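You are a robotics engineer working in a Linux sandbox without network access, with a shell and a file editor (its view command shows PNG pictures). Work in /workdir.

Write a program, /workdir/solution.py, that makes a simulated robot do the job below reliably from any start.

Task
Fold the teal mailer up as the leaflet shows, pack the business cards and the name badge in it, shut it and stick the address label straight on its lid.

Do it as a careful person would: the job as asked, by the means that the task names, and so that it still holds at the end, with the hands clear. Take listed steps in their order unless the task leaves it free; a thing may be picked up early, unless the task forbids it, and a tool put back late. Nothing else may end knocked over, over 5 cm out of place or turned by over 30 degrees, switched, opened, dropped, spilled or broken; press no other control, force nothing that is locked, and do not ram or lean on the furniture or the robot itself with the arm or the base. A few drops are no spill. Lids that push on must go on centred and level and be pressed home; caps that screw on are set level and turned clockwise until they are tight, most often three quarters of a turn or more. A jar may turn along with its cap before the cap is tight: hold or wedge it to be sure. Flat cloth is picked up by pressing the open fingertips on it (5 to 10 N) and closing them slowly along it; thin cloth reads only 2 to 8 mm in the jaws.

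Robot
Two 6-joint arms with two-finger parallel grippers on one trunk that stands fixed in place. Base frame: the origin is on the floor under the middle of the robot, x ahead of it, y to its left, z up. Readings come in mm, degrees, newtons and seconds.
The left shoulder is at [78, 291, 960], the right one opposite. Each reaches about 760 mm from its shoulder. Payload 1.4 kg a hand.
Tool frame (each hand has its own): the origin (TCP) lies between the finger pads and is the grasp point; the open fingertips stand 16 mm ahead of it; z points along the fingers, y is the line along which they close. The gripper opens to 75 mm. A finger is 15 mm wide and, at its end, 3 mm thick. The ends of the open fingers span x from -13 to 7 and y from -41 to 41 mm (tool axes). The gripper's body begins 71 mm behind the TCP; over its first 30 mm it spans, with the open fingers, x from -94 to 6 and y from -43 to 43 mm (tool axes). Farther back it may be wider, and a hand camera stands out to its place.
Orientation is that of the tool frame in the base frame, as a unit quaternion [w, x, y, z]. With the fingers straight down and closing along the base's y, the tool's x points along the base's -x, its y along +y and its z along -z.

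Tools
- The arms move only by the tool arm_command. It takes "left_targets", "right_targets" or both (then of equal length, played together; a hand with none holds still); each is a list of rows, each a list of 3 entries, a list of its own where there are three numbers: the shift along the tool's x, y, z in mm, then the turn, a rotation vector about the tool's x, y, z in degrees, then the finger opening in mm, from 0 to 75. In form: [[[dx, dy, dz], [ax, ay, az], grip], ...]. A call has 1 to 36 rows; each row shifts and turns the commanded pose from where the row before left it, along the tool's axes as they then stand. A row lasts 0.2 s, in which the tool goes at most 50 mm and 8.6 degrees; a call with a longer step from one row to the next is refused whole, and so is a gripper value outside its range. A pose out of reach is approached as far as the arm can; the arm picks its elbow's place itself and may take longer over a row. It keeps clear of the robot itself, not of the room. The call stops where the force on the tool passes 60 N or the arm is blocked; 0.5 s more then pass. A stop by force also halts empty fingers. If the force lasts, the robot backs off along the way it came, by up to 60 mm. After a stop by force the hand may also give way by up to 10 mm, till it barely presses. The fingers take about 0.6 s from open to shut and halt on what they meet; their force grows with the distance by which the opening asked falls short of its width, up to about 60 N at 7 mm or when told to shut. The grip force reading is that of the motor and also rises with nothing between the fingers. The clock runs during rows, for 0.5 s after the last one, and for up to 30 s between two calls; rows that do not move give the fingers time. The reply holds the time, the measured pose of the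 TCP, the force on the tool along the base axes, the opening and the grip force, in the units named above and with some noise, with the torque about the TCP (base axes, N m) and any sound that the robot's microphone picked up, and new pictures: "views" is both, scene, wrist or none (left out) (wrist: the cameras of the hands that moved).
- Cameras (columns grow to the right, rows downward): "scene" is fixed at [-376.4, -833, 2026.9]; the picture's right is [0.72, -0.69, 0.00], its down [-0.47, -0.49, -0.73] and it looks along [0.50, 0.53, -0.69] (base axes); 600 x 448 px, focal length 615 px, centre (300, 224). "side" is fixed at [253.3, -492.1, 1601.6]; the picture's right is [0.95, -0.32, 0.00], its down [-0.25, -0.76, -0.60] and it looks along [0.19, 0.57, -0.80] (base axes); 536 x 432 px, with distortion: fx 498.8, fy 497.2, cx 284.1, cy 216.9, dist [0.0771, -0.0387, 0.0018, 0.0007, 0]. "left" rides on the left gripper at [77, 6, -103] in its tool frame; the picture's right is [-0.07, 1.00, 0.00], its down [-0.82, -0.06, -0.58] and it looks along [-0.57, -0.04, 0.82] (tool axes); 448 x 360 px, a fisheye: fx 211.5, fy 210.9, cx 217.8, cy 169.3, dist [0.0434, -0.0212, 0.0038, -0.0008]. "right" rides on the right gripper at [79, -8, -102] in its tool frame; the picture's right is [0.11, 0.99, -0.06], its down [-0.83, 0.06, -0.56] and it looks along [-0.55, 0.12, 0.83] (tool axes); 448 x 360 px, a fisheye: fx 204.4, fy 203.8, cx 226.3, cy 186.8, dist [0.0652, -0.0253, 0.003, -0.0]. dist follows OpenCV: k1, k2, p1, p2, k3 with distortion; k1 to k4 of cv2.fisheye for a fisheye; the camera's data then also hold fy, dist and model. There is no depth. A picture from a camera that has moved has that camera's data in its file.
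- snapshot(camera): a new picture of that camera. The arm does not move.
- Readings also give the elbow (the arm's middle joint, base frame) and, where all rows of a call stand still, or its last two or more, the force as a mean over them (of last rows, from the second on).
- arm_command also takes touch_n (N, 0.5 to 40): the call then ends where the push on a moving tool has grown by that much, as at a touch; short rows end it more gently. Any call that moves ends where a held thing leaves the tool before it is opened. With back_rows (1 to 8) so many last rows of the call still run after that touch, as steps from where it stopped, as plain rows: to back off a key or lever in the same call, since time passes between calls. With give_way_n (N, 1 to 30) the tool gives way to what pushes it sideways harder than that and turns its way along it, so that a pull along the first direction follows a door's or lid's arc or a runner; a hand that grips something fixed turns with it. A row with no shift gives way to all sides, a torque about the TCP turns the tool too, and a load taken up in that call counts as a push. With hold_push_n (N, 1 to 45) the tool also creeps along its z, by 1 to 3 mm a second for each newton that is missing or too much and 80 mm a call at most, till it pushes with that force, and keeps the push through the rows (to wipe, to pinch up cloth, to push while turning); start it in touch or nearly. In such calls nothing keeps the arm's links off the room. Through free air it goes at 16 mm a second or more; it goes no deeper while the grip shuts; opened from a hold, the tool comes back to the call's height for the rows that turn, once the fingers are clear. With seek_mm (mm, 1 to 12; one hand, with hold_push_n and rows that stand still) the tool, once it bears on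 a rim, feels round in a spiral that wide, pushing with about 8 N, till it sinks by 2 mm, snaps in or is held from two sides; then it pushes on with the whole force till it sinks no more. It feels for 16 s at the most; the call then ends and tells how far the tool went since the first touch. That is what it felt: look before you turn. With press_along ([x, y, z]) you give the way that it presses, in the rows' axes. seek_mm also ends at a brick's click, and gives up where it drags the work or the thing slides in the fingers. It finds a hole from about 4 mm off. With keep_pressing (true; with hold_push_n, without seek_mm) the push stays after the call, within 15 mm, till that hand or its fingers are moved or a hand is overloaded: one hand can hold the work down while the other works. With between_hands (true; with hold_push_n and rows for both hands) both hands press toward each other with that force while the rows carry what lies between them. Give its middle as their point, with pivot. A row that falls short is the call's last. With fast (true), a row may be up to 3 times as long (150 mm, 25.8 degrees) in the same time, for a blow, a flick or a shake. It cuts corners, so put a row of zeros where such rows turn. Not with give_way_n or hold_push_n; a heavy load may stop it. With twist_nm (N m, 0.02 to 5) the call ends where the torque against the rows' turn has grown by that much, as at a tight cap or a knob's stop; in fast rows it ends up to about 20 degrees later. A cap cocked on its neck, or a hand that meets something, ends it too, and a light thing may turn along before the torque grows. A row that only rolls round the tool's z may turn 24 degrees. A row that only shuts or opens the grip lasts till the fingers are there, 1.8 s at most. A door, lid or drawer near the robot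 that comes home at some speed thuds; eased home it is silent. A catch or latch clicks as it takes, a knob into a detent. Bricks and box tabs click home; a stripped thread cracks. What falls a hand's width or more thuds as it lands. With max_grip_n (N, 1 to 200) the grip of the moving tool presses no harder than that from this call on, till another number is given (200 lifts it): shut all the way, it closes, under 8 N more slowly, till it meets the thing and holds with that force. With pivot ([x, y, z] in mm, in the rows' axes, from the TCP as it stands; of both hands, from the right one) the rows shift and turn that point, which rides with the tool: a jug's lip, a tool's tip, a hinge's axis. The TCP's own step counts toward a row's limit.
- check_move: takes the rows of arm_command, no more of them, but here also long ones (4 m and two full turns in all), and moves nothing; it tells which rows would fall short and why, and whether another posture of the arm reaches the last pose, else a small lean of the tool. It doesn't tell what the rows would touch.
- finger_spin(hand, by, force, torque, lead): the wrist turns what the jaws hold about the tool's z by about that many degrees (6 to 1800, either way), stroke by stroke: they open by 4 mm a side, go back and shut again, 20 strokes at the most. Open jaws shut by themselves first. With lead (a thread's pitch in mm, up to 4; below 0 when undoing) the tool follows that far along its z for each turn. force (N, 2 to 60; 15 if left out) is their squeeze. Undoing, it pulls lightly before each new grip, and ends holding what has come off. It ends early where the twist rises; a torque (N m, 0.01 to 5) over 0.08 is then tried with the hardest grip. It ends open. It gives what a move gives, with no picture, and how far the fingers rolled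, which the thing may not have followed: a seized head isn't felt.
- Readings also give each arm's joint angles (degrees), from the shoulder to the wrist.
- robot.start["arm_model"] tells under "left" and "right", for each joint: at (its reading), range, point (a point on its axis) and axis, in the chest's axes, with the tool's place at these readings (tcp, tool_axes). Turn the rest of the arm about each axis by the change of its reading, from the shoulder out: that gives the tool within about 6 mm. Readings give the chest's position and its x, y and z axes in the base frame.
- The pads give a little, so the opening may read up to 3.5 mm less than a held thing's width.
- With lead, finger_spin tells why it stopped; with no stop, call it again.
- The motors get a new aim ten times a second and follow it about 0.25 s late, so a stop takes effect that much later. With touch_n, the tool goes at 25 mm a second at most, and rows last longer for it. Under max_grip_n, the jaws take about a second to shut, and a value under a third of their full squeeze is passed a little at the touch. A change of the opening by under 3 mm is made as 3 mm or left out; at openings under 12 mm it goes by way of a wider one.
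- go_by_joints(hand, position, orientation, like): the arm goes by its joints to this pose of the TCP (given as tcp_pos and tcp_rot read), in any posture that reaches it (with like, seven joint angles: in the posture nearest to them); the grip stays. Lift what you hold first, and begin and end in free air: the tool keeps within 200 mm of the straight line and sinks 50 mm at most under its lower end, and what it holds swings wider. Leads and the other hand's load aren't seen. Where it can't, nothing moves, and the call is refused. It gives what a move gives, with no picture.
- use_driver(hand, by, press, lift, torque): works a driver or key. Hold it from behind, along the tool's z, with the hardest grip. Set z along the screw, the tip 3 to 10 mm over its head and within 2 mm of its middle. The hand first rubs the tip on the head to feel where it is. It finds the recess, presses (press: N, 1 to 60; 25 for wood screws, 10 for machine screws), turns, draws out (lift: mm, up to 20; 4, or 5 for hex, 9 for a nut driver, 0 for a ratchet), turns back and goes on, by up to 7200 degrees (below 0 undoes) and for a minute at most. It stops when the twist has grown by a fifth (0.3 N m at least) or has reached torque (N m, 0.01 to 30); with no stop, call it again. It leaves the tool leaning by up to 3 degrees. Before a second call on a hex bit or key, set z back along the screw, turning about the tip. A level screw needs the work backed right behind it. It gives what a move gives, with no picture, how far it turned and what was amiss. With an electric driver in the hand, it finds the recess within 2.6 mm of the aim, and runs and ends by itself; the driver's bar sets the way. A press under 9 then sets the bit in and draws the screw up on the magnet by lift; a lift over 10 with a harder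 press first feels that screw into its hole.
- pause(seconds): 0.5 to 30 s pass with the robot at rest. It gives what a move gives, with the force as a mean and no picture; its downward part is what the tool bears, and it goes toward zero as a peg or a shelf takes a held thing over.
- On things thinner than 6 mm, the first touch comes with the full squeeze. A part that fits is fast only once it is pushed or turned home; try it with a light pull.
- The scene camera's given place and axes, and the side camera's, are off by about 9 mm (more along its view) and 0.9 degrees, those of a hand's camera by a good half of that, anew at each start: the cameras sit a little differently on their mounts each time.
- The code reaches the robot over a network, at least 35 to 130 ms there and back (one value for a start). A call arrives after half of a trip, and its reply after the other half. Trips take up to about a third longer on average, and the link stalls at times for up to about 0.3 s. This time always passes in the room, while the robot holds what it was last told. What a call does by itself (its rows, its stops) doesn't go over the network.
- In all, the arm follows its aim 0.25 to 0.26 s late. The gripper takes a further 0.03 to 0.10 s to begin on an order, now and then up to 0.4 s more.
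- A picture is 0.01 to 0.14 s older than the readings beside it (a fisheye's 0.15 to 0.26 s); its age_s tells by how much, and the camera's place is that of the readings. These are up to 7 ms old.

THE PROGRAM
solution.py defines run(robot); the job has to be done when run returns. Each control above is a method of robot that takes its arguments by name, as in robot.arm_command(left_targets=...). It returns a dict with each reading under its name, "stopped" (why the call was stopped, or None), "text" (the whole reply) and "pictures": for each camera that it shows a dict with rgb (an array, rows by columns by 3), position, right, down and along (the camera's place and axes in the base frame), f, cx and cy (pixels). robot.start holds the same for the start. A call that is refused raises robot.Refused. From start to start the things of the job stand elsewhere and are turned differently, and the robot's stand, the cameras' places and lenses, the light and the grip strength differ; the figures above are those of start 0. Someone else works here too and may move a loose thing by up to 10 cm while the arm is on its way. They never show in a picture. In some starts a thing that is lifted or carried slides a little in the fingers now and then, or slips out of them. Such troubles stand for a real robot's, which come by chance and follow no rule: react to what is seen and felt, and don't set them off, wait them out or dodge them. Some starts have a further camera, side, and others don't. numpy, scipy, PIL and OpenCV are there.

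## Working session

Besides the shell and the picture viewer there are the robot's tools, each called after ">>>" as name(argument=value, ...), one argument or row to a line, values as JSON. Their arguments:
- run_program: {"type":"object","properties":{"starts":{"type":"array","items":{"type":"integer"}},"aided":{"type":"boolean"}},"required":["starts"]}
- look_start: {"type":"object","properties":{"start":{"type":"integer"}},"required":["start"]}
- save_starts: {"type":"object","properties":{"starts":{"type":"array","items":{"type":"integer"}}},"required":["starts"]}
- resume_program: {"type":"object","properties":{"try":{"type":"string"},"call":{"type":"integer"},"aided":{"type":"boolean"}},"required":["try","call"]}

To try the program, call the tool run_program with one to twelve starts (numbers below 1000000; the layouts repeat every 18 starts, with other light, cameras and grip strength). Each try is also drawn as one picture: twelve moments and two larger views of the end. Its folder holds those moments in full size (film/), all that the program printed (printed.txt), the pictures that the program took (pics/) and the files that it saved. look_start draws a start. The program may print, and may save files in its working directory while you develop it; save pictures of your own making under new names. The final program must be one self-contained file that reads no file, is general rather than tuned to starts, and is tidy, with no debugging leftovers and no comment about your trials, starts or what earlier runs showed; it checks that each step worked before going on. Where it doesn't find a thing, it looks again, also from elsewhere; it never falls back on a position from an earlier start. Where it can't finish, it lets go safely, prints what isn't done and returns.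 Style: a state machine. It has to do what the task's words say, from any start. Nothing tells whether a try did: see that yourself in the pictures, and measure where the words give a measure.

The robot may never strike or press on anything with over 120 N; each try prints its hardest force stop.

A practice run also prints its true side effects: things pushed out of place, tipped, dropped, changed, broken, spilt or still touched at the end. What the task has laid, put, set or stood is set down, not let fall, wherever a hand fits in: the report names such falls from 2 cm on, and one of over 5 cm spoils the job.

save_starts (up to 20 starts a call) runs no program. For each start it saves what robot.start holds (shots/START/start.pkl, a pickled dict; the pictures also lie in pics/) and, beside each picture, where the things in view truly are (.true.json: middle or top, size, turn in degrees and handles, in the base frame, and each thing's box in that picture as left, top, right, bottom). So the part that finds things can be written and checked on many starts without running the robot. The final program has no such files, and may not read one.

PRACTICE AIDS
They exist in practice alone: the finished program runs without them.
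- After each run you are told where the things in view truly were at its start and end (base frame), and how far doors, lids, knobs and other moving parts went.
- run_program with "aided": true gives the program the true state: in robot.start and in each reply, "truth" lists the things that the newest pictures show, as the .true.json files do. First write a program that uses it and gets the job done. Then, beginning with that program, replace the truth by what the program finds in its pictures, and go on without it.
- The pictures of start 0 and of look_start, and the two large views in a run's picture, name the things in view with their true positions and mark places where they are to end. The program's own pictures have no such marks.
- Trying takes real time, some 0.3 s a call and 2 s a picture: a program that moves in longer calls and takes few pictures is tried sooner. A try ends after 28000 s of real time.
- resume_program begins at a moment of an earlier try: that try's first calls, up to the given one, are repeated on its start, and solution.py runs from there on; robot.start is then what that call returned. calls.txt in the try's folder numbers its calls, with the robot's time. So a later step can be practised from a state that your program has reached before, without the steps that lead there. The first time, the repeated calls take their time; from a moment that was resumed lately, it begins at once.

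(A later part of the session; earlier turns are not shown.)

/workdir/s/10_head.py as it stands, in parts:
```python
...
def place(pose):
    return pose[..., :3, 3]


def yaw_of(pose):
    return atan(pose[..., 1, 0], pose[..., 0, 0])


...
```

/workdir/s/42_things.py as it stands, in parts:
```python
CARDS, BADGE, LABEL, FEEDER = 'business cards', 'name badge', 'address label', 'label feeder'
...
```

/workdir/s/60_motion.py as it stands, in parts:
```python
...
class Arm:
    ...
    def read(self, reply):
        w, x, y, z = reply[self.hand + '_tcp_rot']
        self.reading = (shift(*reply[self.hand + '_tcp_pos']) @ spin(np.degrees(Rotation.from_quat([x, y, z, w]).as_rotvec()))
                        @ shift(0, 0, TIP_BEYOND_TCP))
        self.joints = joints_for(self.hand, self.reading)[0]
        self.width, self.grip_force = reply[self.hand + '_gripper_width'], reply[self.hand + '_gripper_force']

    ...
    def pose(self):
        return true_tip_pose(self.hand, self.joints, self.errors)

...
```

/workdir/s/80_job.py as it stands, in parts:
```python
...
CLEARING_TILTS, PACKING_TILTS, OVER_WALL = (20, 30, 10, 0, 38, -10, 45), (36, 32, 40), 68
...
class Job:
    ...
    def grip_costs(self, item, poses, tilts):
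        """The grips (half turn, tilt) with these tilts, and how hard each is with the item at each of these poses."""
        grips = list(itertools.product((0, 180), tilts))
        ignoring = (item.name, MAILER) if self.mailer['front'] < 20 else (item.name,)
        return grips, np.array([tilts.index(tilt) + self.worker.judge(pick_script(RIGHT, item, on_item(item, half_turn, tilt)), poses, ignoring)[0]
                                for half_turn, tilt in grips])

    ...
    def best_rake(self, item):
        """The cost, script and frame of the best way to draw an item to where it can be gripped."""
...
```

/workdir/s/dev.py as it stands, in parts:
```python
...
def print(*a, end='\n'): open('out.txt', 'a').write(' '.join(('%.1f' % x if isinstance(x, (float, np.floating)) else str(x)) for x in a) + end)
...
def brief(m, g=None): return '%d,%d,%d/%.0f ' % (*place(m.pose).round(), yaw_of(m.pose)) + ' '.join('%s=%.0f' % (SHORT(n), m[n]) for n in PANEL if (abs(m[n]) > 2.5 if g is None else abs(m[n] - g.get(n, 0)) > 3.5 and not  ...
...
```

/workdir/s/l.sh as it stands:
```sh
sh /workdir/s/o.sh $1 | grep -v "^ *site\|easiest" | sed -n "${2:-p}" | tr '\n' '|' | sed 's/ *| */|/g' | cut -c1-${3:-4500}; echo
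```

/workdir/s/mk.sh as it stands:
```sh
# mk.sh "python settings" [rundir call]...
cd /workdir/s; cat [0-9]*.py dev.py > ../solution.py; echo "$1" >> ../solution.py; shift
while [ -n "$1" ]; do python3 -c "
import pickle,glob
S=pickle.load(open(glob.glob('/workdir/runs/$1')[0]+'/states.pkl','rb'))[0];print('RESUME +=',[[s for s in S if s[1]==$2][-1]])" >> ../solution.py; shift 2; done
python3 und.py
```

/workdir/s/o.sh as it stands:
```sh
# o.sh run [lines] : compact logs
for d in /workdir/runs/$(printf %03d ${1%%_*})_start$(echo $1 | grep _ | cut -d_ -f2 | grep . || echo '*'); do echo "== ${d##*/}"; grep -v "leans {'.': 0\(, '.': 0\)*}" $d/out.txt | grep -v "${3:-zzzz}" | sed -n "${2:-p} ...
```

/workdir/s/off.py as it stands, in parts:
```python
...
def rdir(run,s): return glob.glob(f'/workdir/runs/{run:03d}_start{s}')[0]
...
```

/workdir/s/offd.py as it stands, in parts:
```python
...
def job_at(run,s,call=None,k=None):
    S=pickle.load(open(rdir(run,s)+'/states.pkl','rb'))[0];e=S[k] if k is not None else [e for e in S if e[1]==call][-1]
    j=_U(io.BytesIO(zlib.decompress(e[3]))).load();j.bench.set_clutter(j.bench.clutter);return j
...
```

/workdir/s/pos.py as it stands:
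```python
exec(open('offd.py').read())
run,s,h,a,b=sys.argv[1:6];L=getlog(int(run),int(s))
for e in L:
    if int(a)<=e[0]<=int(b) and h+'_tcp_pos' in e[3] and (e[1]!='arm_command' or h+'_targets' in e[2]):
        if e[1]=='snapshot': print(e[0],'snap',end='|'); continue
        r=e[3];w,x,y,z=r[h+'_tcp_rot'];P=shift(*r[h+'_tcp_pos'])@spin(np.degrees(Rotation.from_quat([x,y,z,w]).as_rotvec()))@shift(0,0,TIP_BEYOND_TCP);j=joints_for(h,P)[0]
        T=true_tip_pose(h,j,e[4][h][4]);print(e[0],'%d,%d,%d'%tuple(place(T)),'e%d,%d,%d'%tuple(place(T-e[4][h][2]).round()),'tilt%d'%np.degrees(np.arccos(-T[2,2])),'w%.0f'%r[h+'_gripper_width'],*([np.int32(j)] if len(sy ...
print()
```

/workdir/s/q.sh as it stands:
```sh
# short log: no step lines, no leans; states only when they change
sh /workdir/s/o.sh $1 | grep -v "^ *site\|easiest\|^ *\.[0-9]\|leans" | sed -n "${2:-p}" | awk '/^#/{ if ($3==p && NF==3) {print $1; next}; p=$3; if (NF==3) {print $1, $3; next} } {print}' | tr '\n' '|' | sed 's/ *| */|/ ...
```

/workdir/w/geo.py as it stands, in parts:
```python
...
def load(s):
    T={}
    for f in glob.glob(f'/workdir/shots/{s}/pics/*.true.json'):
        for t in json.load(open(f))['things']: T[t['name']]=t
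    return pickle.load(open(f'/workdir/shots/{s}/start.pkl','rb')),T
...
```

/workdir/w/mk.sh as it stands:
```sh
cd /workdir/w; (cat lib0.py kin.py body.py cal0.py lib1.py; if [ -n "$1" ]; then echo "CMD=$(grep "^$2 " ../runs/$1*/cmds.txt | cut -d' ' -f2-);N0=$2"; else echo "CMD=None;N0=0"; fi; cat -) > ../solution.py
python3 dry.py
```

>>> run_program(
  starts=[1,3,4,9,14,17],
  aided=true,
)

```text
start 1: the program ran to its end; ended at 1364 s after 614 calls; force stops 0; side effects: none; picture: runs/099_start1/film.png
truly, at the start (base frame, mm): teal mailer middle [407.0, -38.0, 754.0], turned -111.0 degrees; business cards middle [647.0, -264.0, 762.0], turned 76.0 degrees; teal mailer inside top [411.0, -40.0, 755.0], turned -111.0 degrees; name badge middle [434.0, -304.0, 761.0], turned 25.0 degrees; address label middle [601.0, 254.0, 828.0], turned -121.0 degrees; teal mailer right inner wall middle [338.0, -217.0, 754.0], turned to 0.0 degrees (shut 90.0, open 0.0); teal mailer right wall top middle [349.0, -189.0, 754.0], turned to 0.0 degrees (shut 90.0, open 0.0); teal mailer right outer wall middle [360.0, -159.0, 754.0], turned to 0.0 degrees (shut 90.0, open 0.0); teal mailer right front ear middle [286.0, -123.0, 754.0], turned to -0.0 degrees (shut 90.0, open 0.0); teal mailer right back ear middle [440.0, -182.0, 754.0], turned to 0.0 degrees (shut 90.0, open 0.0); teal mailer left front ear middle [374.0, 106.0, 754.0], turned to -0.0 degrees (shut 90.0, open 0.0); teal mailer front wall middle [329.0, -8.0, 754.0], turned to 0.0 degrees (shut 90.0, open 0.0); teal mailer right lid wing middle [523.0, -205.0, 754.0], turned to 0.0 degrees (shut 90.0, open 0.0); teal mailer back wall middle [485.0, -68.0, 754.0], turned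 to -0.0 degrees (shut 90.0, open 0.0); teal mailer left outer wall middle [454.0, 83.0, 754.0], turned to 0.0 degrees (shut 90.0, open 0.0); teal mailer lid middle [563.0, -98.0, 754.0], turned to -0.0 degrees (shut 90.0, open 0.0)
truly, at the end (base frame, mm): teal mailer middle [386.0, -70.0, 754.0], turned -94.0 degrees; business cards middle [391.0, -104.0, 764.0], turned -4.0 degrees; teal mailer inside top [390.0, -70.0, 755.0], turned -94.0 degrees; name badge middle [405.0, -30.0, 763.0], turned -4.0 degrees; address label middle [385.0, -82.0, 811.0], turned -92.0 degrees; teal mailer right wall top middle [378.0, -168.0, 811.0], turned to 95.6 degrees (shut 90.0, open 0.0); teal mailer lid middle [386.0, -70.0, 810.0], turned to 91.5 degrees (shut 90.0, open 0.0); teal mailer right lid wing middle [379.0, -157.0, 788.0], turned to 102.8 degrees (shut 90.0, open 0.0); teal mailer right inner wall middle [379.0, -166.0, 783.0], turned to 83.6 degrees (shut 90.0, open 0.0); teal mailer right outer wall middle [378.0, -171.0, 783.0], turned to 89.6 degrees (shut 90.0, open 0.0); teal mailer right back ear middle [409.0, -171.0, 781.0], turned to 89.5 degrees (shut 90.0, open 0.0); teal mailer left wall top middle [393.0, 28.0, 811.0], turned to 95.3 degrees (shut 90.0, open 0.0); teal mailer right front ear middle [347.0, -166.0, 781.0], turned to 89.5 degrees (shut 90.0, open 0.0); teal mailer back wall middle [440.0, -74.0, 783.0], turned to 90.7 degrees (shut 90.0, open 0.0); teal mailer tuck flap middle [333.0, -66.0, 781.0], turned to 88.0 degrees (shut 90.0, open 0.0); teal mailer front wall middle [331.0, -66.0, 782.0], turned to 89.4 degrees (shut 90.0, open 0.0)
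truly, parts that move: teal mailer right inner wall turns from 90 (shut) to 0 (open) degrees: 0 at the start, 0 to 105.9 on the way, 83.6 at the end; teal mailer right wall top turns from 90 (shut) to 0 (open) degrees: 0 at the start, 0 to 102.5 on the way, 95.6 at the end; teal mailer right outer wall turns from 90 (shut) to 0 (open) degrees: 0 at the start, 0 to 90.5 on the way, 89.6 at the end; teal mailer right front ear turns from 90 (shut) to 0 (open) degrees: -0 at the start, -20.3 to 153.1 on the way, 89.5 at the end; teal mailer right back ear turns from 90 (shut) to 0 (open) degrees: 0 at the start, -27.6 to 154.2 on the way, 89.5 at the end; teal mailer left front ear turns from 90 (shut) to 0 (open) degrees: -0 at the start, -20.3 to 156.3 on the way, 89.5 at the end; teal mailer front wall turns from 90 (shut) to 0 (open) degrees: 0 at the start, 0 to 146.4 on the way, 89.4 at the end; teal mailer right lid wing turns from 90 (shut) to 0 (open) degrees: 0 at the start, -1.2 to 172 on the way, 102.8 at the end

start 3: the program ran to its end; ended at 1430 s after 660 calls; force stops 0; side effects: none; picture: runs/099_start3/film.png
truly, at the start (base frame, mm): teal mailer middle [485.0, 89.0, 753.0], turned -2.0 degrees; business cards middle [444.0, -182.0, 761.0], turned 105.0 degrees; teal mailer inside top [485.0, 93.0, 754.0], turned -2.0 degrees; name badge middle [704.0, -82.0, 760.0], turned 123.0 degrees; address label middle [441.0, 427.0, 828.0], turned -68.0 degrees; teal mailer left front ear middle [360.0, 11.0, 753.0], turned to -0.0 degrees (shut 90.0, open 0.0); teal mailer left inner wall middle [293.0, 96.0, 753.0], turned to 0.0 degrees (shut 90.0, open 0.0); teal mailer left wall top middle [324.0, 95.0, 753.0],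 turned to 0.0 degrees (shut 90.0, open 0.0); teal mailer left outer wall middle [355.0, 93.0, 753.0], turned to -0.0 degrees (shut 90.0, open 0.0); teal mailer left back ear middle [365.0, 176.0, 753.0], turned to 0.0 degrees (shut 90.0, open 0.0); teal mailer left lid wing middle [377.0, 261.0, 753.0], turned to 0.0 degrees (shut 90.0, open 0.0); teal mailer front wall middle [482.0, 5.0, 753.0], turned to 0.0 degrees (shut 90.0, open 0.0); teal mailer back wall middle [488.0, 173.0, 753.0], turned to -0.0 degrees (shut 90.0, open 0.0); teal mailer lid middle [491.0, 256.0, 753.0], turned to -0.0 degrees (shut 90.0, open 0.0); teal mailer tuck flap middle [493.0, 336.0, 753.0], turned to -0.0 degrees (shut 90.0, open 0.0); teal mailer right front ear middle [605.0, 3.0, 753.0], turned to -0.0 degrees (shut 90.0, open 0.0)
truly, at the end (base frame, mm): teal mailer middle [399.0, 16.0, 753.0], turned -82.0 degrees; business cards middle [407.0, -18.0, 763.0], turned -172.0 degrees; teal mailer inside top [403.0, 16.0, 754.0], turned -82.0 degrees; name badge middle [651.0, -322.0, 760.0], turned -158.0 degrees; address label middle [441.0, 427.0, 828.0], turned -68.0 degrees; name slat middle [455.0, -439.0, 770.0], turned -82.0 degrees; label feeder middle [482.0, 444.0, 790.0], turned -68.0 degrees; teal mailer left lid wing middle [432.0, 135.0, 866.0], turned to 0.8 degrees (shut 90.0, open 0.0); name slat middle [495.0, -433.0, 770.0], turned -82.0 degrees; name slat middle [535.0, -427.0, 770.0], turned -82.0 degrees; teal mailer left wall top middle [386.0, 114.0, 811.0], turned to 90.9 degrees (shut 90.0, open 0.0); teal mailer right lid wing middle [462.0, -91.0, 866.0], turned to 0.8 degrees (shut 90.0, open 0.0); teal mailer left front ear middle [355.0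, 109.0, 781.0], turned to 89.5 degrees (shut 90.0, open 0.0); teal mailer left outer wall middle [385.0, 116.0, 783.0], turned to 89.6 degrees (shut 90.0, open 0.0); teal mailer left inner wall middle [386.0, 111.0, 783.0], turned to 89.5 degrees (shut 90.0, open 0.0); slat holder middle [554.0, -425.0, 760.0], turned -82.0 degrees
truly, parts that move: teal mailer left front ear turns from 90 (shut) to 0 (open) degrees: -0 at the start, -1.4 to 150.4 on the way, 89.5 at the end; teal mailer left inner wall turns from 90 (shut) to 0 (open) degrees: 0 at the start, 0 to 106.7 on the way, 89.5 at the end; teal mailer left wall top turns from 90 (shut) to 0 (open) degrees: 0 at the start, -0.2 to 102.7 on the way, 90.9 at the end; teal mailer left outer wall turns from 90 (shut) to 0 (open) degrees: -0 at the start, -0 to 90.5 on the way, 89.6 at the end; teal mailer left back ear turns from 90 (shut) to 0 (open) degrees: 0 at the start, -17.7 to 161.1 on the way, 89.5 at the end; teal mailer left lid wing turns from 90 (shut) to 0 (open) degrees: 0 at the start, 0 to 1.3 on the way, 0.8 at the end; teal mailer front wall turns from 90 (shut) to 0 (open) degrees: 0 at the start, 0 to 115.2 on the way, 89.3 at the end; teal mailer back wall turns from 90 (shut) to 0 (open) degrees: -0 at the start, -0.1 to 148.3 on the way, 89.3 at the end

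start 4: the program ran to its end; ended at 1542 s after 705 calls; force stops 0; side effects: none; picture: runs/099_start4/film.png
truly, at the start (base frame, mm): teal mailer middle [520.0, 123.0, 744.0], turned 138.0 degrees; business cards middle [620.0, -277.0, 753.0], turned 52.0 degrees; teal mailer inside top [518.0, 120.0, 745.0], turned 138.0 degrees; name badge middle [436.0, -241.0, 751.0], turned -79.0 degrees; address label middle [640.0, 306.0, 818.0], turned -50.0 degrees; teal mailer right back ear middle [374.0, 143.0, 744.0], turned to 0.0 degrees (shut 90.0, open 0.0); teal mailer right lid wing middle [323.0, 73.0, 744.0], turned to 0.0 degrees (shut 90.0, open 0.0); teal mailer right inner wall middle [377.0, 251.0, 744.0], turned to 0.0 degrees (shut 90.0, open 0.0); teal mailer right wall top middle [400.0, 230.0, 744.0], turned to 0.0 degrees (shut 90.0, open 0.0); teal mailer right outer wall middle [423.0, 210.0, 744.0], turned to 0.0 degrees (shut 90.0, open 0.0); teal mailer lid middle [409.0, -1.0, 744.0], turned to -0.0 degrees (shut 90.0, open 0.0); teal mailer back wall middle [464.0, 60.0, 744.0], turned to -0.0 degrees (shut 90.0, open 0.0); teal mailer tuck flap middle [356.0, -61.0, 744.0], turned to -0.0 degrees (shut 90.0, open 0.0); teal mailer right front ear middle [483.0, 266.0, 744.0], turned to -0.0 degrees (shut 90.0, open 0.0); name slat middle [517.0, -468.0, 760.0], turned -83.0 degrees; teal mailer front wall middle [576.0, 186.0, 744.0], turned to 0.0 degrees (shut 90.0, open 0.0)
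truly, at the end (base frame, mm): teal mailer middle [446.0, 138.0, 744.0], turned -93.0 degrees; business cards middle [572.0, -315.0, 753.0], turned -2.0 degrees; teal mailer inside top [450.0, 138.0, 745.0], turned -93.0 degrees; name badge middle [592.0, -193.0, 751.0], turned 11.0 degrees; address label middle [640.0, 306.0, 818.0], turned -50.0 degrees; teal mailer left lid wing middle [515.0, 249.0, 857.0], turned to 1.1 degrees (shut 90.0, open 0.0); teal mailer left front ear middle [419.0, 238.0, 773.0], turned to 88.6 degrees (shut 90.0, open 0.0); teal mailer left inner wall middle [456.0, 330.0, 744.0], turned to 0.1 degrees (shut 90.0, open 0.0); teal mailer left wall top middle [454.0, 299.0, 744.0], turned to -0.1 degrees (shut 90.0, open 0.0); teal mailer tuck flap middle [511.0, 135.0, 935.0], turned to 1.4 degrees (shut 90.0, open 0.0); teal mailer left outer wall middle [453.0, 268.0, 744.0], turned to 0.1 degrees (shut 90.0, open 0.0); teal mailer left back ear middle [485.0, 234.0, 774.0], turned to 91.1 degrees (shut 90.0, open 0.0); name slat middle [517.0, -468.0, 760.0], turned -83.0 degrees; teal mailer front wall middle [389.0, 141.0, 773.0], turned to 86.7 degrees (shut 90.0, open 0.0); teal mailer lid middle [509.0, 135.0, 856.0], turned to 4.5 degrees (shut 90.0, open 0.0); name slat middle [555.0, -463.0, 760.0], turned -83.0 degrees
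truly, parts that move: teal mailer right back ear turns from 90 (shut) to 0 (open) degrees: 0 at the start, -23.8 to 157.9 on the way, 94.3 at the end; teal mailer right lid wing turns from 90 (shut) to 0 (open) degrees: 0 at the start, 0 to 57.6 on the way, 3.1 at the end; teal mailer right inner wall turns from 90 (shut) to 0 (open) degrees: 0 at the start, 0 to 114.4 on the way, 64.4 at the end; teal mailer right wall top turns from 90 (shut) to 0 (open) degrees: 0 at the start, 0 to 50.8 on the way, 26.3 at the end; teal mailer right outer wall turns from 90 (shut) to 0 (open) degrees: 0 at the start, 0 to 90.9 on the way, 52 at the end; teal mailer lid turns from 90 (shut) to 0 (open) degrees: -0 at the start, -0.5 to 16.6 on the way, 4.5 at the end; teal mailer back wall turns from 90 (shut) to 0 (open) degrees: -0 at the start, -0.1 to 150.3 on the way, 83.6 at the end; teal mailer tuck flap turns from 90 (shut) to 0 (open) degrees: -0 at the start, -0 to 2.4 on the way, 1.4 at the end

start 9: the program ran to its end; ended at 1181 s after 587 calls; force stops 0; side effects: none; picture: runs/099_start9/film.png
truly, at the start (base frame, mm): teal mailer middle [445.0, 104.0, 743.0], turned -92.0 degrees; business cards middle [576.0, -151.0, 751.0], turned 20.0 degrees; teal mailer inside top [449.0, 104.0, 744.0], turned -92.0 degrees; name badge middle [704.0, -105.0, 750.0], turned -92.0 degrees; address label middle [589.0, 427.0, 818.0], turned -109.0 degrees; teal mailer front wall middle [361.0, 108.0, 743.0], turned to 0.0 degrees (shut 90.0, open 0.0); teal mailer left front ear middle [367.0, 230.0, 743.0], turned to -0.0 degrees (shut 90.0, open 0.0); teal mailer left outer wall middle [450.0, 234.0, 743.0], turned to 0.0 degrees (shut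 90.0, open 0.0); teal mailer right front ear middle [358.0, -15.0, 743.0], turned to -0.0 degrees (shut 90.0, open 0.0); teal mailer left wall top middle [451.0, 266.0, 743.0], turned to 0.0 degrees (shut 90.0, open 0.0); teal mailer left inner wall middle [452.0, 296.0, 743.0], turned to 0.0 degrees (shut 90.0, open 0.0); name slat middle [558.0, -371.0, 758.0], turned -78.0 degrees; teal mailer right outer wall middle [440.0, -25.0, 743.0], turned to 0.0 degrees (shut 90.0, open 0.0); teal mailer back wall middle [529.0, 101.0, 743.0], turned to -0.0 degrees (shut 90.0, open 0.0); teal mailer left back ear middle [532.0, 224.0, 743.0], turned to 0.0 degrees (shut 90.0, open 0.0); teal mailer right wall top middle [439.0, -57.0, 743.0], turned to 0.0 degrees (shut 90.0, open 0.0)
truly, at the end (base frame, mm): teal mailer middle [443.0, 233.0, 743.0], turned -80.0 degrees; business cards middle [483.0, -231.0, 751.0], turned 11.0 degrees; teal mailer inside top [447.0, 233.0, 744.0], turned -80.0 degrees; name badge middle [570.0, -555.0, 750.0], turned -25.0 degrees; address label middle [589.0, 427.0, 818.0], turned -109.0 degrees; teal mailer left lid wing middle [478.0, 355.0, 856.0], turned to 0.3 degrees (shut 90.0, open 0.0); teal mailer tuck flap middle [488.0, 241.0, 934.0], turned to 0.8 degrees (shut 90.0, open 0.0); teal mailer left front ear middle [396.0, 326.0, 771.0], turned to 86.6 degrees (shut 90.0, open 0.0); teal mailer lid middle [498.0, 242.0, 854.0], turned to 12.9 degrees (shut 90.0, open 0.0); teal mailer left back ear middle [461.0, 332.0, 773.0], turned to 97.9 degrees (shut 90.0, open 0.0); teal mailer left inner wall middle [410.0, 422.0, 744.0], turned to 0.6 degrees (shut 90.0, open 0.0); teal mailer left wall top middle [416.0, 392.0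, 743.0], turned to 0.5 degrees (shut 90.0, open 0.0); teal mailer left outer wall middle [421.0, 361.0, 743.0], turned to 0.1 degrees (shut 90.0, open 0.0); teal mailer front wall middle [389.0, 223.0, 772.0], turned to 90.1 degrees (shut 90.0, open 0.0); teal mailer back wall middle [501.0, 243.0, 772.0], turned to 83.8 degrees (shut 90.0, open 0.0); name slat middle [558.0, -371.0, 758.0], turned -78.0 degrees
truly, parts that move: teal mailer front wall turns from 90 (shut) to 0 (open) degrees: 0 at the start, 0 to 143.9 on the way, 90.1 at the end; teal mailer left front ear turns from 90 (shut) to 0 (open) degrees: -0 at the start, -12.4 to 148.7 on the way, 86.6 at the end; teal mailer left outer wall turns from 90 (shut) to 0 (open) degrees: 0 at the start, 0 to 3.6 on the way, 0.1 at the end; teal mailer right front ear turns from 90 (shut) to 0 (open) degrees: -0 at the start, -12.4 to 135.1 on the way, 89.5 at the end; teal mailer left wall top turns from 90 (shut) to 0 (open) degrees: 0 at the start, -0.2 to 1.4 on the way, 0.5 at the end; teal mailer left inner wall turns from 90 (shut) to 0 (open) degrees: 0 at the start, 0 to 1.2 on the way, 0.6 at the end; teal mailer right outer wall turns from 90 (shut) to 0 (open) degrees: 0 at the start, 0 to 90.5 on the way, 89.6 at the end; teal mailer back wall turns from 90 (shut) to 0 (open) degrees: -0 at the start, -0 to 144 on the way, 83.8 at the end

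start 14: the program ran to its end; ended at 1366 s after 621 calls; force stops 0; side effects: none; picture: runs/099_start14/film.png
truly, at the start (base frame, mm): teal mailer middle [430.0, 113.0, 756.0], turned -64.0 degrees; business cards middle [660.0, -127.0, 764.0], turned -126.0 degrees; teal mailer inside top [433.0, 115.0, 757.0], turned -64.0 degrees; name badge middle [467.0, -203.0, 764.0], turned 119.0 degrees; address label middle [569.0, 459.0, 831.0], turned -102.0 degrees; teal mailer right front ear middle [409.0, -33.0, 756.0], turned to -0.0 degrees (shut 90.0, open 0.0); teal mailer left front ear middle [302.0, 188.0, 756.0], turned to -0.0 degrees (shut 90.0, open 0.0); teal mailer front wall middle [354.0, 77.0, 756.0], turned to 0.0 degrees (shut 90.0, open 0.0); teal mailer left outer wall middle [373.0, 230.0, 756.0], turned to 0.0 degrees (shut 90.0, open 0.0); teal mailer left wall top middle [359.0, 258.0, 756.0], turned to 0.0 degrees (shut 90.0, open 0.0); teal mailer left inner wall middle [346.0, 286.0, 756.0], turned to 0.0 degrees (shut 90.0, open 0.0); teal mailer right outer wall middle [486.0, -4.0, 756.0], turned to 0.0 degrees (shut 90.0, open 0.0); teal mailer right wall top middle [500.0, -32.0, 756.0], turned to 0.0 degrees (shut 90.0, open 0.0); teal mailer left back ear middle [450.0, 259.0, 756.0], turned to 0.0 degrees (shut 90.0, open 0.0); teal mailer right inner wall middle [513.0, -60.0, 756.0], turned to 0.0 degrees (shut 90.0, open 0.0); teal mailer back wall middle [505.0, 150.0, 756.0], turned to -0.0 degrees (shut 90.0, open 0.0)
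truly, at the end (base frame, mm): teal mailer middle [407.0, 71.0, 756.0], turned -91.0 degrees; business cards middle [416.0, 37.0, 766.0], turned 179.0 degrees; teal mailer inside top [411.0, 71.0, 757.0], turned -91.0 degrees; name badge middle [422.0, 108.0, 766.0], turned 0.0 degrees; address label middle [404.0, 59.0, 814.0], turned -91.0 degrees; teal mailer right wall top middle [405.0, -28.0, 814.0], turned to 95.7 degrees (shut 90.0, open 0.0); teal mailer lid middle [407.0, 71.0, 812.0], turned to 91.3 degrees (shut 90.0, open 0.0); teal mailer right lid wing middle [405.0, -16.0, 791.0], turned to 103.0 degrees (shut 90.0, open 0.0); teal mailer right inner wall middle [405.0, -25.0, 786.0], turned to 83.5 degrees (shut 90.0, open 0.0); teal mailer right outer wall middle [405.0, -30.0, 786.0], turned to 89.6 degrees (shut 90.0, open 0.0); teal mailer right back ear middle [435.0, -28.0, 784.0], turned to 89.5 degrees (shut 90.0, open 0.0); teal mailer left wall top middle [409.0, 170.0, 814.0], turned to 95.7 degrees (shut 90.0, open 0.0); teal mailer right front ear middle [374.0, -27.0, 784.0], turned to 89.5 degrees (shut 90.0, open 0.0); teal mailer back wall middle [461.0, 70.0, 786.0], turned to 90.9 degrees (shut 90.0, open 0.0); teal mailer tuck flap middle [354.0, 72.0, 784.0], turned to 88.2 degrees (shut 90.0, open 0.0); teal mailer front wall middle [352.0, 72.0, 785.0], turned to 89.4 degrees (shut 90.0, open 0.0)
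truly, parts that move: teal mailer right front ear turns from 90 (shut) to 0 (open) degrees: -0 at the start, -11.7 to 146.7 on the way, 89.5 at the end; teal mailer left front ear turns from 90 (shut) to 0 (open) degrees: -0 at the start, -1.3 to 151.4 on the way, 89.5 at the end; teal mailer front wall turns from 90 (shut) to 0 (open) degrees: 0 at the start, 0 to 143.6 on the way, 89.4 at the end; teal mailer left outer wall turns from 90 (shut) to 0 (open) degrees: 0 at the start, 0 to 90.5 on the way, 89.6 at the end; teal mailer left wall top turns from 90 (shut) to 0 (open) degrees: 0 at the start, -0.2 to 103.2 on the way, 95.7 at the end; teal mailer left inner wall turns from 90 (shut) to 0 (open) degrees: 0 at the start, 0 to 103.4 on the way, 83.6 at the end; teal mailer right outer wall turns from 90 (shut) to 0 (open) degrees: 0 at the start, 0 to 90.5 on the way, 89.6 at the end; teal mailer right wall top turns from 90 (shut) to 0 (open) degrees: 0 at the start, 0 to 102.9 on the way, 95.7 at the end

start 17: the program ran to its end; ended at 571 s after 269 calls; force stops 0; side effects: none; picture: runs/099_start17/film.png
truly, at the start (base frame, mm): teal mailer middle [468.0, -237.0, 748.0], turned -114.0 degrees; business cards middle [374.0, -532.0, 756.0], turned 155.0 degrees; teal mailer inside top [472.0, -239.0, 749.0], turned -114.0 degrees; name badge middle [618.0, -514.0, 755.0], turned 102.0 degrees; address label middle [693.0, 33.0, 822.0], turned -90.0 degrees; name slat middle [343.0, -700.0, 764.0], turned -105.0 degrees; teal mailer left front ear middle [443.0, -92.0, 748.0], turned to -0.0 degrees (shut 90.0, open 0.0); name slat middle [380.0, -710.0, 764.0], turned -105.0 degrees; name slat middle [416.0,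 -719.0, 764.0], turned -105.0 degrees; teal mailer front wall middle [392.0, -203.0, 748.0], turned to 0.0 degrees (shut 90.0, open 0.0); slat holder middle [434.0, -724.0, 754.0], turned -105.0 degrees; teal mailer left outer wall middle [521.0, -119.0, 748.0], turned to 0.0 degrees (shut 90.0, open 0.0); teal mailer left wall top middle [534.0, -90.0, 748.0], turned to 0.0 degrees (shut 90.0, open 0.0); name slat middle [453.0, -729.0, 764.0], turned -105.0 degrees; teal mailer left inner wall middle [547.0, -62.0, 748.0], turned to 0.0 degrees (shut 90.0, open 0.0); teal mailer right inner wall middle [389.0, -413.0, 748.0], turned to 0.0 degrees (shut 90.0, open 0.0)
truly, at the end (base frame, mm): teal mailer middle [411.0, -97.0, 748.0], turned -104.0 degrees; business cards middle [374.0, -532.0, 756.0], turned 155.0 degrees; teal mailer inside top [415.0, -98.0, 749.0], turned -104.0 degrees; name badge middle [618.0, -514.0, 755.0], turned 102.0 degrees; address label middle [693.0, 33.0, 822.0], turned -90.0 degrees; teal mailer right inner wall middle [365.0, -283.0, 748.0], turned to 0.0 degrees (shut 90.0, open 0.0); teal mailer right wall top middle [372.0, -253.0, 748.0], turned to 0.0 degrees (shut 90.0, open 0.0); teal mailer right outer wall middle [380.0, -223.0, 748.0], turned to 0.0 degrees (shut 90.0, open 0.0); teal mailer right front ear middle [302.0, -196.0, 741.0], turned to 1.2 degrees (shut 90.0, open 0.0); teal mailer right back ear middle [462.0, -235.0, 748.0], turned to 0.0 degrees (shut 90.0, open 0.0); teal mailer right lid wing middle [547.0, -248.0, 748.0], turned to 0.0 degrees (shut 90.0, open 0.0); name slat middle [343.0, -700.0, 764.0], turned -105.0 degrees; teal mailer front wall middle [331.0, -77.0, 740.0], turned to -15.3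 degrees (shut 90.0, open 0.0); teal mailer left inner wall middle [457.0, 90.0, 749.0], turned to 0.0 degrees (shut 90.0, open 0.0); teal mailer back wall middle [493.0, -117.0, 748.0], turned to -0.0 degrees (shut 90.0, open 0.0); name slat middle [380.0, -710.0, 764.0], turned -105.0 degrees
truly, parts that move: teal mailer left front ear turns from 90 (shut) to 0 (open) degrees: -0 at the start, -0 to -0 on the way, -0 at the end; teal mailer front wall turns from 90 (shut) to 0 (open) degrees: 0 at the start, -15.3 to 0 on the way, -15.3 at the end; teal mailer left outer wall turns from 90 (shut) to 0 (open) degrees: 0 at the start, 0 to 0.6 on the way, 0.5 at the end; teal mailer left wall top turns from 90 (shut) to 0 (open) degrees: 0 at the start, 0 to 0 on the way, -0 at the end; teal mailer left inner wall turns from 90 (shut) to 0 (open) degrees: 0 at the start, 0 to 0 on the way, 0 at the end; teal mailer right inner wall turns from 90 (shut) to 0 (open) degrees: 0 at the start, 0 to 0 on the way, 0 at the end; teal mailer right front ear turns from 90 (shut) to 0 (open) degrees: -0 at the start, -0 to 1.4 on the way, 1.2 at the end; teal mailer right wall top turns from 90 (shut) to 0 (open) degrees: 0 at the start, 0 to 0 on the way, 0 at the end
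```

```bash
cd /workdir/s; sh q.sh 99_1 '/shut/,$p' 700; sh q.sh 99_14 '/shut/,$p' 700; sh q.sh 99_17 p 1500; sh o.sh 99_17 | grep "site\|leans" | head -5 | cut -c1-150;  sh q.sh 99_3 '/pack/,$p' 1300;  sh o.sh 99_3 | grep "badge\|rake\|easiest" | head -24 | tr '\n' '|' | sed 's/  */ /g'
```

```text
#515 shut|T 392,-72/-99 ri=84|T 383,-70/-96 LID=92 fl=92|M [-1.1 -0.9 0.1] ?0.00 LID=85|#564|#564 take_label|label -30 -1 [ 110.8 1268.4] 0.0|#573 stick_label|~#574 address label [390 -86 865] -103 37|T 383,-71/-96 fl=88 li=92|M [-1 1.2 -0 ] ?0.01 LID=86|held 0.9 [ 2.3 -2 3 ] [ 1.5 -1.5 -3.2]|#587 press_label|#608 inspect|T 383,-69/-95|M [-1.1 -0.3 -0.1] ?0.00 LID=85|askew 2.3 [12.3 -0 60.3]|#614 t1364 real 1457 cpu 64|

#511 shut|T 409,72/-91|T 400,71/-91 LID=92 fl=92 li=84|M [-1.9 0.7 0.2] ?0.00 LID=85|#562|#562 take_label|label 30 1 [ 83.8 387.5] 0.0|#572 stick_label|~#573 address label [407 57 873] -85 35|T 400,71/-91 fl=88 li=92|M [-2.2 -1 0.5] ?0.01 LID=86|stick_label: there is no place to look from|#577|T 400,71/-91|M [-0.2 -2.9 0.2] ?0.01 LID=85 fl=93 rw=76|T 400,71/-91|M [-2 -0.4 0.7] ?0.01 LID=83 rw=76|held 0.9 [-1.8 1.1 1.3] [ 3.1 -1.6 2.7]|~#589 address label [404 59 821] -88 10|#594 press_label|#615 inspect|T 401,71/-91|M [-1.2 -0.6 -0.1] ?0.00 LID=85 rw=76|askew 0.2 [10.8 -3.1 60.6]|#621 t1366 real 1464 cpu 63|

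== 099_start17|#0 survey|M 457,-235/-114 edge [472.4 262.4 747.6] -14.8|#145 lay_out_blank|T 433,-134/-100|#162|lay_out_blank: the right hand does not hold what it should|#170|T 424,-128/-100|lay_out_blank: the right hand does not hold what it should|#183|T 418,-121/-101|M [ 1.6 -4.2 -0.4] ?0.00 fr=-8 lfe=-6|lay_out_blank: the right hand does not hold what it should|#197|T 415,-116/-102|M [-0.1 -1.3 -0 ] ?0.00 fr=-9|lay_out_blank: the right hand does not hold what it should|#209|T 412,-112/-102|M [ 1.2 -3.3 -0.3] ?0.00 fr=-12|lay_out_blank: the right hand does not hold what it should|#223|T 409,-106/-103 lfe=-4|M [-0.2 -1.4 0.1] ?0.00 fr=-10|lay_out_blank: the right hand does not hold what it should|#237|T 408,-104/-103 lfe=-0|M [ 0.2 -2.6 -0.2] ?0.00 fr=-10 lfe=-10|lay_out_blank: the right hand does not hold what it should|#250|T 404,-98/-104 lfe=-10|M [ 0.5 -2.3 -0.1] ?0.00 fr=-9|lay_out_blank: the right hand does not hold what it should|Not done: lay out blank, fold front, fold back, fold ears, fold sides, pack, fold wings, fold flap, shut, take label, stick label, press label, inspect|T 400,-94/-104 lfe=-0|M [ 0.2 -2.5 -0.1] ?0.00 fr=-10|#269 t571 real 473 cpu 60|

 site 1 [494.3 -14.8 748.7] -104.8 136.5 
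 site 1 [ 432.9 -134.7 748.7] -99.3 3.8 [226.7 3.8 230.7 7.8 234.7 11.8 238.7 15.8]
 leans {'r': 0, 'l': -6}
 site 1 [ 423.4 -129.7 748.7] -100.1 3.8 [191.8 3.8 195.8 7.8 199.8 11.8 203.8 15.8]
 leans {'r': 0, 'l': -6}
#507 pack|T 390,13/-82|T 396,17/-82|#529|#532|rake 122.6 [ 649.1 -322.3 767.7] -38.0 -107.0|rake 122.8 [ 648.8 -319.6 767.6] -38.2 -107.0|rake 122.9 [ 649.3 -321.7 767.6] -38.1 -107.0|rake 122.9 [ 649.7 -322 767.5] -37.8 -107.0|rake 122.9 [ 648.6 -322.1 767.5] -38.1 -107.0|pack: the name badge cannot be picked up|#546|T 396,17/-82|rake 122.9 [ 648.4 -322.3 767.3] -38.2 -107.0|rake 122.9 [ 648.6 -319.6 767.3] -37.7 -107.0|rake 122.9 [ 649.4 -322.1 767.2] -37.9 -107.0|rake 122.8 [ 648.7 -322.7 767.2] -37.9 -107.0|rake 122.9 [ 648.9 -320 767.1] -37.7 -107.0|pack: the name badge cannot be picked up|#564|T 395,17/-83|rake 122.9 [ 649.2 -322.4 767 ] -38.1 -107.0|rake 122.8 [ 648.6 -319.3 767 ] -48.0 -107.0|rake 122.9 [ 648.6 -320.5 766.9] -38.0 -107.0|rake 123.0 [ 649.9 -319.6 766.9] -37.9 -107.0|rake 122.8 [ 648.6 -321.4 766.8] -37.7 -107.0|pack: the name badge cannot be picked up|#582|T 395,17/-83|rake 122.9 [ 649.3 -322.2 766.7] -38.1 -107.0|rake 123.0 [ 649.4 -321.8 766.7] -38.2 -107.0|rake 122.1 [ 648.6 -318.8 766.6] -48.1 -107.0|rake 122.9 [ 648.9 -321.6 766.6] -38.0 -107.0|rake 122.9 [ 648.2 -322.8 766.5] -38.5 -107.0|pack: the name badge cannot be picked up|#600|T 396,17/-82|rake 122.9 [ 648.8 -321.8 766.4] -38.0 -107.0|rake 123.0 [ 649.5 -322.4 766.4] -38.1 -107.0|rake 122.9 [

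 easiest 0 20 0.0| easiest 0 45 540.6| rake 38.5 [701.1 -79.1 768.3] 32.4 -107.0| ~#166 name badge [ 624 -131 760] 123 0| easiest 180 45 158.9| rake 2.5 [ 621.8 -128.5 768.2] 33.1 -107.0| ~#172 name badge [ 543 -187 760] 126 0| easiest 0 20 0.0| aside name badge [ 575 -260 768.5] 44.6 21.4| easiest 0 30 28.1| rake 11.0 [ 576.1 -266.3 768.4] 14.9 -57.0| ~#240 name badge [ 596 -273 760] -164 0| ~#241 name badge [ 612 -277 760] -161 0| easiest 180 20 64.2| rake 14.8 [ 613.3 -275 768.2] -0.8 -107.0| ~#250 name badge [ 630 -294 760] -141 0| ~#251 name badge [ 650 -321 760] -157 0| easiest 0 30 76.0| rake 131.0 [ 649.3 -322.5 768.1] -28.3 -107.0| easiest 0 30 76.0| rake 131.1 [ 649.4 -322.2 767.9] -28.1 -107.0| easiest 0 30 76.0| rake 126.8 [ 649.6 -320 767.8] -7.8 -107.0|fold_front: the name badge cannot be picked up|
```

```bash
cd /workdir/s && sh l.sh 99_4 '/fold_ears/,$p' 2600; sh l.sh 99_9 '/fold_ears/,$p' 3400
```

```text
#377 t854 fold_ears|T 422,118,746/-90 rbe=0|T 419,120,746/-90 ba=82 lfe=89 lbe=92|#407 t949 fold_ears|T 416,118,746/-90 rfe=90 rbe=94|M [-0.5 0.9 0.1] ?0.00 rfe=97|#427 t1022 fold_ears|#427 t1022 fold_sides|.432 l e-1,-3,3 w59.6 M1,0/0/0|.437 r e-2,-1,-3 w0.0 M1,0/0/0|.439 l e1,-1,2 w59.6 M1,1/0/0 ba=91|T 416,118,746/-90 ba=91|#443 t1050 fold_sides|leans {'r': -18, 'l': -6}|.448 l e-1,-2,0 w1.4 M0,-2/1/0|.452 r e0,-1,-1 w0.0 M1,-2/0/0|.454 l e-3,-2,0 w1.4 M-4,-4/0/14 lo=3|.456 r e-1,-1,-1 w0.0 M-4,-4/0/14 lo=3 rfe=90|.458 l e-3,-2,0 w1.4 M0,-1/0/0 fr=89 rfe=90 ro=36 rt=7 ri=6|.461 r e-5,9,19 w27.6 M-2,3/1/0 fr=89 rbe=90 rw=58 rt=15 ri=112|.463 l e-3,-3,1 w26.5 M-10,5/0/0 fr=87 ba=68 rfe=90 rbe=90 rw=58 rt=16 ri=111|.465 l e-1,-3,1 w26.5 M-10,5/0/0 fr=87 ba=69 rfe=90 rbe=90 rw=58 rt=16 ri=111|.467 r e-19,10,20 w20.0 M-13,6/0/0 fr=87 ba=69 rfe=93 rbe=90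 rw=58 rt=19 ri=114|fold_sides: the right hand does not hold what it should|#467 t1088 fold_sides|T 415,142,746/-96 fr=87 ba=70 rbe=84 rw=57 ro=52 rt=24 ri=67|M [-0.6 0.3 -0.2] ?0.01 rfe=97 rbe=97|.476 r e2,-2,0 w59.6 M0,1/0/0 fl=1 rfe=90 rbe=84 rt=24 ri=67|.480 l e-1,-2,0 w0.0 M20,-53/25/0 fl=1 rfe=90 rbe=84 rt=24 ri=67|.482 r e-2,0,0 w59.6 M20,-53/25/0 fl=1 rfe=90 rbe=84 rt=24 ri=67|T 360,128,746/-72 ba=76 rfe=98 rbe=97 ro=46 rt=30|T 360,128,746/-72 rfe=90 rbe=84 ro=51 rt=24|#490 t1142 fold_sides|.495 r e-4,2,0 w1.4 M2,3/0/0 rfe=90 rbe=84 ro=45 rt=24 ri=70|.497 r e-3,-1,0 w1.4 M150,31/-19/2 rfe=90 rbe=84 ro=45 rt=24 ri=70|.499 r e-3,-2,-1 w26.5 M150,30/-19/0 fl=1 rfe=90 rbe=84 ro=45 rt=24 ri=70|T 437,-3,746/-90 rfe=98 rw=54 ro=40 rt=30|.510 r e0,0,1 w59.6 M0,1/0/0 rfe=90 rbe=84 ro=45 rt=24 ri=70|.513 r e4,0,-2 w44.2 M0,1/0/0 rfe=90 rbe=84 ro=45 rt=24 ri=70|.515 r e4,0,-2 w36.3 M0,1/0/0 rfe=90 rbe=84 ro=45 rt=24 ri=70|.517 r e3,1,-1 w36.3 M0,1/0/0 rfe=90 rbe=84 ro=45 rt=24 ri=70|aside name badge [ 590 -200 760.6] 14.0 63.5|.521 r e0,0,-1 w36.3 M0,1/0/0 fl=1 rfe=90 rbe=84 ro=45 rt=24 ri=70|.523 r e-3,2,-2 w36.3 M0,1/0/0 rfe=90 rbe=84 ro=45 rt=24 ri=70|.525 r e-4,2,-4 w51.3 M0,1/0/0 fl=1 rfe=90 rbe=84 ro=45 rt=24 ri=70|.530 l e0,-1,1 w1.6 M0,-1/0/0 rbe=84 rt=24|.535 r e-2,-3,-1 w0.0 M0,-1/0/0 rfe=90 rbe=84 ro=45 rt=24 ri=69|.537 l e-2,-2,0 w1.6 M0,-2/0/0 rfe=90 rbe=84 ro=45 rt=24 ri=69|.540 r e15,12,20 w24.8 M-14,6/5/0 fr=90 rfe=110 rbe=94 rt=25 ri=66|.542 l e-1,-2,0 w25.5 M-65,8/-1/0 rfe=90 rbe=94 ro=52 rt=24 ri=66|.544 l e-1,-2,1 w25.5 M-66,8/-1/0 rfe=90 rbe=94 ro=52 rt=24 ri=66|.546 r e-2,-3,-1 w0.0 M-66,9/-1/0 rfe=90 rbe=94 ro=51 rt=24 ri=66|fold_sides: the right hand does not hold what it should|#546 t12

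#289 t592 fold_ears|T 438,49,744/-90|leans {'r': -6, 'l': -6}|T 435,49,744/-90 ba=80 lfe=87 lbe=98|#316 t682 fold_ears|leans {'l': 0, 'r': -6}|T 436,50,744/-90 fr=73 rfe=80 rbe=92|M [-0.1 -0.1 -0 ] ?0.00 rfe=87|#336 t755 fold_ears|#336 t755 fold_sides|.341 l e0,-1,2 w59.8 M1,1/0/0 lbe=98|.346 r e-1,-1,-6 w0.0 M1,1/0/0 lbe=98|.348 l e3,1,0 w59.8 M3,2/1/0 lbe=98|T 438,47,744/-90 ba=88|#352 t782 fold_sides|leans {'l': -12, 'r': -12}|.355 l e1,3,0 w1.4 M-1,3/0/0 lbe=98|.359 r e0,-1,-1 w0.0 M-1,3/0/0 lbe=98|.361 l e-1,-1,-2 w1.4 M-5,-2/0/14 lbe=98 lo=4|.363 r e1,-3,-4 w0.0 M-5,-2/0/14 lbe=98 lo=4 rfe=80|.365 l e-1,2,-2 w1.4 M-1,4/0/0 fr=89 lbe=98 rfe=84 ro=33 rt=7 ri=6|.368 r e-2,2,-1 w25.2 M-2,4/0/0 fr=88 lbe=98 rt=103 ri=49|.370 l e0,2,-1 w26.5 M-2,4/0/0 fr=88 lbe=98 rt=103 ri=49|.372 l e0,1,0 w26.5 M-2,4/0/0 fr=88 rt=103 ri=49|.374 r e-2,0,0 w7.5 M-2,2/0/0 fr=88 rt=75 ri=102|.376 r e-1,-1,-1 w6.8 M-2,2/0/0 fr=88 rt=74 ri=103|.378 r e-1,-1,-1 w5.4 M-3,3/0/2 fr=88 rt=72 ri=108|.380 r e-28,2,-2 w5.8 M-15,10/0/1 fr=88 rt=74 ri=106|.382 r e-46,5,-3 w6.1 M-26,12/0/1 fr=87 rt=75 ri=105|.384 r e-63,8,-5 w6.8 M-37,17/1/1 fr=86 rt=77 ri=104|.386 r e-75,12,-5 w7.1 M-44,22/1/2 fr=86 rt=78 ri=102|.388 r e-82,15,-4 w7.8 M-47,25/1/3 fr=85 rt=81 ri=100|.390 r e-91,20,-4 w8.5 M-51,31/1/4 fr=84 rt=83 ri=98|.392 r e-99,26,-3 w8.8 M-56,37/0/6 fr=84 ri=96|.394 r e-106,32,-2 w9.2 M-59,45/-1/7 fr=84 ri=96|.398 r e2,-3,-5 w26.9 M6,8/-12/0 fr=83 ba=83 rt=82 ri=97|T 475,95,744/-101 fr=83 ba=84 rfe=90 ro=90 rt=82 ri=97|#402 t850 fold_sides|leans {'l': 0, 'r': -6}|.406 l e1,0,-2 w1.4 M-2,0/0/0 lbe=98|.411 r e0,-1,-4 w0.0 M-2,0/0/0 lbe=98 rt=82 ri=97|.413 l e-1,-2,-3 w1.4 M-2,0/0/0 fr=90 lbe=98 rt=82 ri=97|.415 r e13,10,18 w24.8 M-18,7/4/0 fr=89 lbe=98 rfe=91 rt=82 ri=97|.417 l e-1,1,-1 w26.5 M-34,7/2/0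 fr=89 lbe=98 rt=82 ri=97|.419 l e0,0,-1 w26.5 M-34,7/2/0 fr=89 rt=82 ri=97|.421 r e0,-3,-4 w0.0 M-34,6/2/0 fr=89 rt=82 ri=97|fold_sides: the right hand does not hold what it should|#421 t881 fold_sides|T 488,127,744/-100 fr=89|leans {'l': 0, 'r': -6}|.431 l e0,-2,-4 w1.4 M-1,-2/0/0 lbe=98 lo=0|.436 r e0,-2,-5 w0.0 M-1,-2/0/0 lbe=98 lo=0 rt=82 ri=97|.438 l e-1,-2,-5 w1.4 M0,-1/0/0 lbe=98 lo=0 rt=82 ri=97|.440 r e14,10,16 w24.1 M-17,6/4/0 lbe=98 lo=0 rfe=91 rt=83 ri=97|.442 l e1,0,-1 w26.2 M-25,5/3/0 lbe=98 lo=0 rt=83 ri=97|.444 l e2,1,-2 w26.2 M-25,5/3/0 lo=0 rt=83 ri=97|.446 r e0,0,2 w0.0 M-26,-2/1/0 lo=0 rt=83 ri=97|fold_sides: the right hand does not hold what it should|#446 t922 fold_sides|T 490,153,744/-98|.455 l e0,-2,-4 w1.0 M-1,-1/1/0 lbe=98 lo=0 ri=97|.457 l e-1,-1,-1 w1.0 M110,-48/17/4 fr=84 lbe=98 lo=0 ri=97|.459 l e0,0,0 w26.2 M110,-46/17/0 lbe=98 lo=0|T 427,50,744/-81 fr=85 ri=91|leans {'l': 0, 'r': -6}|.468 l e0,1,-2 w1.4 M1,1/0/0 lbe=98 lo=0|.473 r e0,0,-1 w0.0 M1,1/0/0 lbe=98 lo=0 rt=83 ri=97|.475 l e-1,-1,-3 w1.4 M2,-1/0/0 fr=89 lbe=98 lo=0 rt=83 ri=97|.477 r e18,16,18 w24.1 M-13,10/5/0 fr=90 lbe=98 lo=0 rfe=91 rt=83 ri=96|.479 l e1,0,0 w26.5 M-36,10/0/0 fr=90 lbe=98 lo=0 rt=83 ri=96|.481 l e1,0,-1 w26.5 M-36,10/0/0 fr=90 lo=0 rt=83 ri=96|.483 r e0,-1,-1 w0.0 M-36,10/0/0 fr=90 lo=0 rt=83 ri=96|fold_sides: the right hand does not hold what it should|#483 t995 fold_sides|T 430,87,744/-81 fr=90 ri=96|leans {'l': -6, 'r': -6}|.493 l e0,0,-2 w1.4 M0,1/0/0 lbe=98|.498 r e0,0,-4 w0.0 M0,0/0/0 lbe=98 rt=83 ri=96|.500 l e-3,-1,-3 w1.4 M-2,0/1/0 lbe=98 rt=83 ri=96
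```

```bash
cd /workdir/s && sh mk.sh "VERBOSE=1;CHUNK=3;LIMIT=1;CAMS=('scene','own')" 099_start17 162; python3 pos.py 99 3 right 238 251; sh l.sh 99_14 '/fold_sides/,/pack/p' 9000 | tr '|' '\n' | grep "w[5-9]\.\|leans\|click" | sed 's/ [lr][fb]e=[0-9]*//g;s/ fr=[0-9]*//' | tr '\n' '|' | cut -c1-900; cat > /tmp/t.py <<'EOF'
exec(open('offd.py').read())
S=pickle.load(open(rdir(99,3)+'/states.pkl','rb'))[0];print([(s[1],s[2]) for s in S][:9])
j=job_at(99,3,[s[1] for s in S if s[1]<238][-1]);it=j.bench.things[BADGE];print(place(it.pose),place(j.bench.things[CARDS].pose),yaw_of(j.bench.things[CARDS].pose),brief(j.mailer))
print(j.grip_costs(it,it.pose,CLEARING_TILTS)[1].round())
c,sc,f=j.best_rake(it);print(c,sc[0].ways[0].pose[:3,:3].round(2).tolist())
EOF
echo; python3 /tmp/t.py
```

```text
238 527,-245,772 e-39,-25,-65 tilt31 w75|240 554,-279,752 e-53,-22,-50 tilt9 w0|241 574,-293,758 e-33,-36,-45 tilt8 w0|242 578,-293,762 e-29,-35,-41 tilt8 w0|243 519,-300,756 e-43,-30,-52 tilt8 w0|244 463,-311,805 e-34,-21,-40 tilt28 w75|246 444,-287,904 e-18,-1,-39 tilt29 w75|248 566,-261,762 e-40,-25,-67 tilt30 w75|250 601,-286,753 e-46,-11,-50 tilt14 w0|251 620,-307,760 e-27,-32,-43 tilt17 w0|
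leans {'l': 0, 'r': -6}|.326 r e-5,4,5 w8.6 M-3,4/1/1 ba=87 lw=-12 rt=77 ri=98|.328 r e-2,2,3 w7.4 M-1,5/1/0 ba=87 rt=75 ri=101|.330 r e-2,2,3 w7.2 M-1,5/1/0 ba=87 rt=74 ri=102|.332 r e-1,2,3 w7.0 M-1,5/1/0 ba=87 rt=74 ri=103|.334 r e-23,5,1 w6.7 M-8,11/1/0 ba=86 lw=-12 rt=76 ri=104|.336 r e-30,5,-1 w8.6 M-9,11/1/0 ba=86 lw=-12 rt=83 ri=97|!#337 heard: click, click|leans {'l': -6, 'r': 0}|.370 l e5,5,5 w8.9 M4,5/-1/1 lw=-12 lt=77 li=97 rt=96|.372 l e4,4,5 w7.7 M5,5/-1/0 lw=-12 lt=76 li=100 rt=96|.374 l e2,3,4 w7.2 M3,6/-1/0 lw=-12 lt=75 li=102 rt=96|.376 l e0,1,2 w6.7 M0,6/-1/1 lw=-12 lt=74 li=103 rt=96|.378 l e21,3,1 w7.0 M9,9/-1/0 lw=-12 lt=77 li=103 rt=96|.380 l e29,3,-1 w9.1 M9,9/-1/0 lw=-12 rt=96|!#381 heard: click, click|

[(0, 'survey'), (144, 'lay_out_blank'), (207, 'lay_out_blank'), (221, 'lay_out_blank'), (221, 'fold_front'), (226, 'fold_front'), (227, 'fold_front'), (263, 'fold_front'), (268, 'fold_back')]
[ 575.  -260.   768.5] [ 485.  -620.   770.5] -36.97759635267251 381,-117,754/-76 fr=67
[  0.   1.  10. 180.   4. 373.   6. 279. 361. 274. 275. 491. 277. 592.]
4.518547049382439 [[-0.0, -0.98, 0.17], [-1.0, 0.0, 0.0], [-0.0, -0.17, -0.98]]
```

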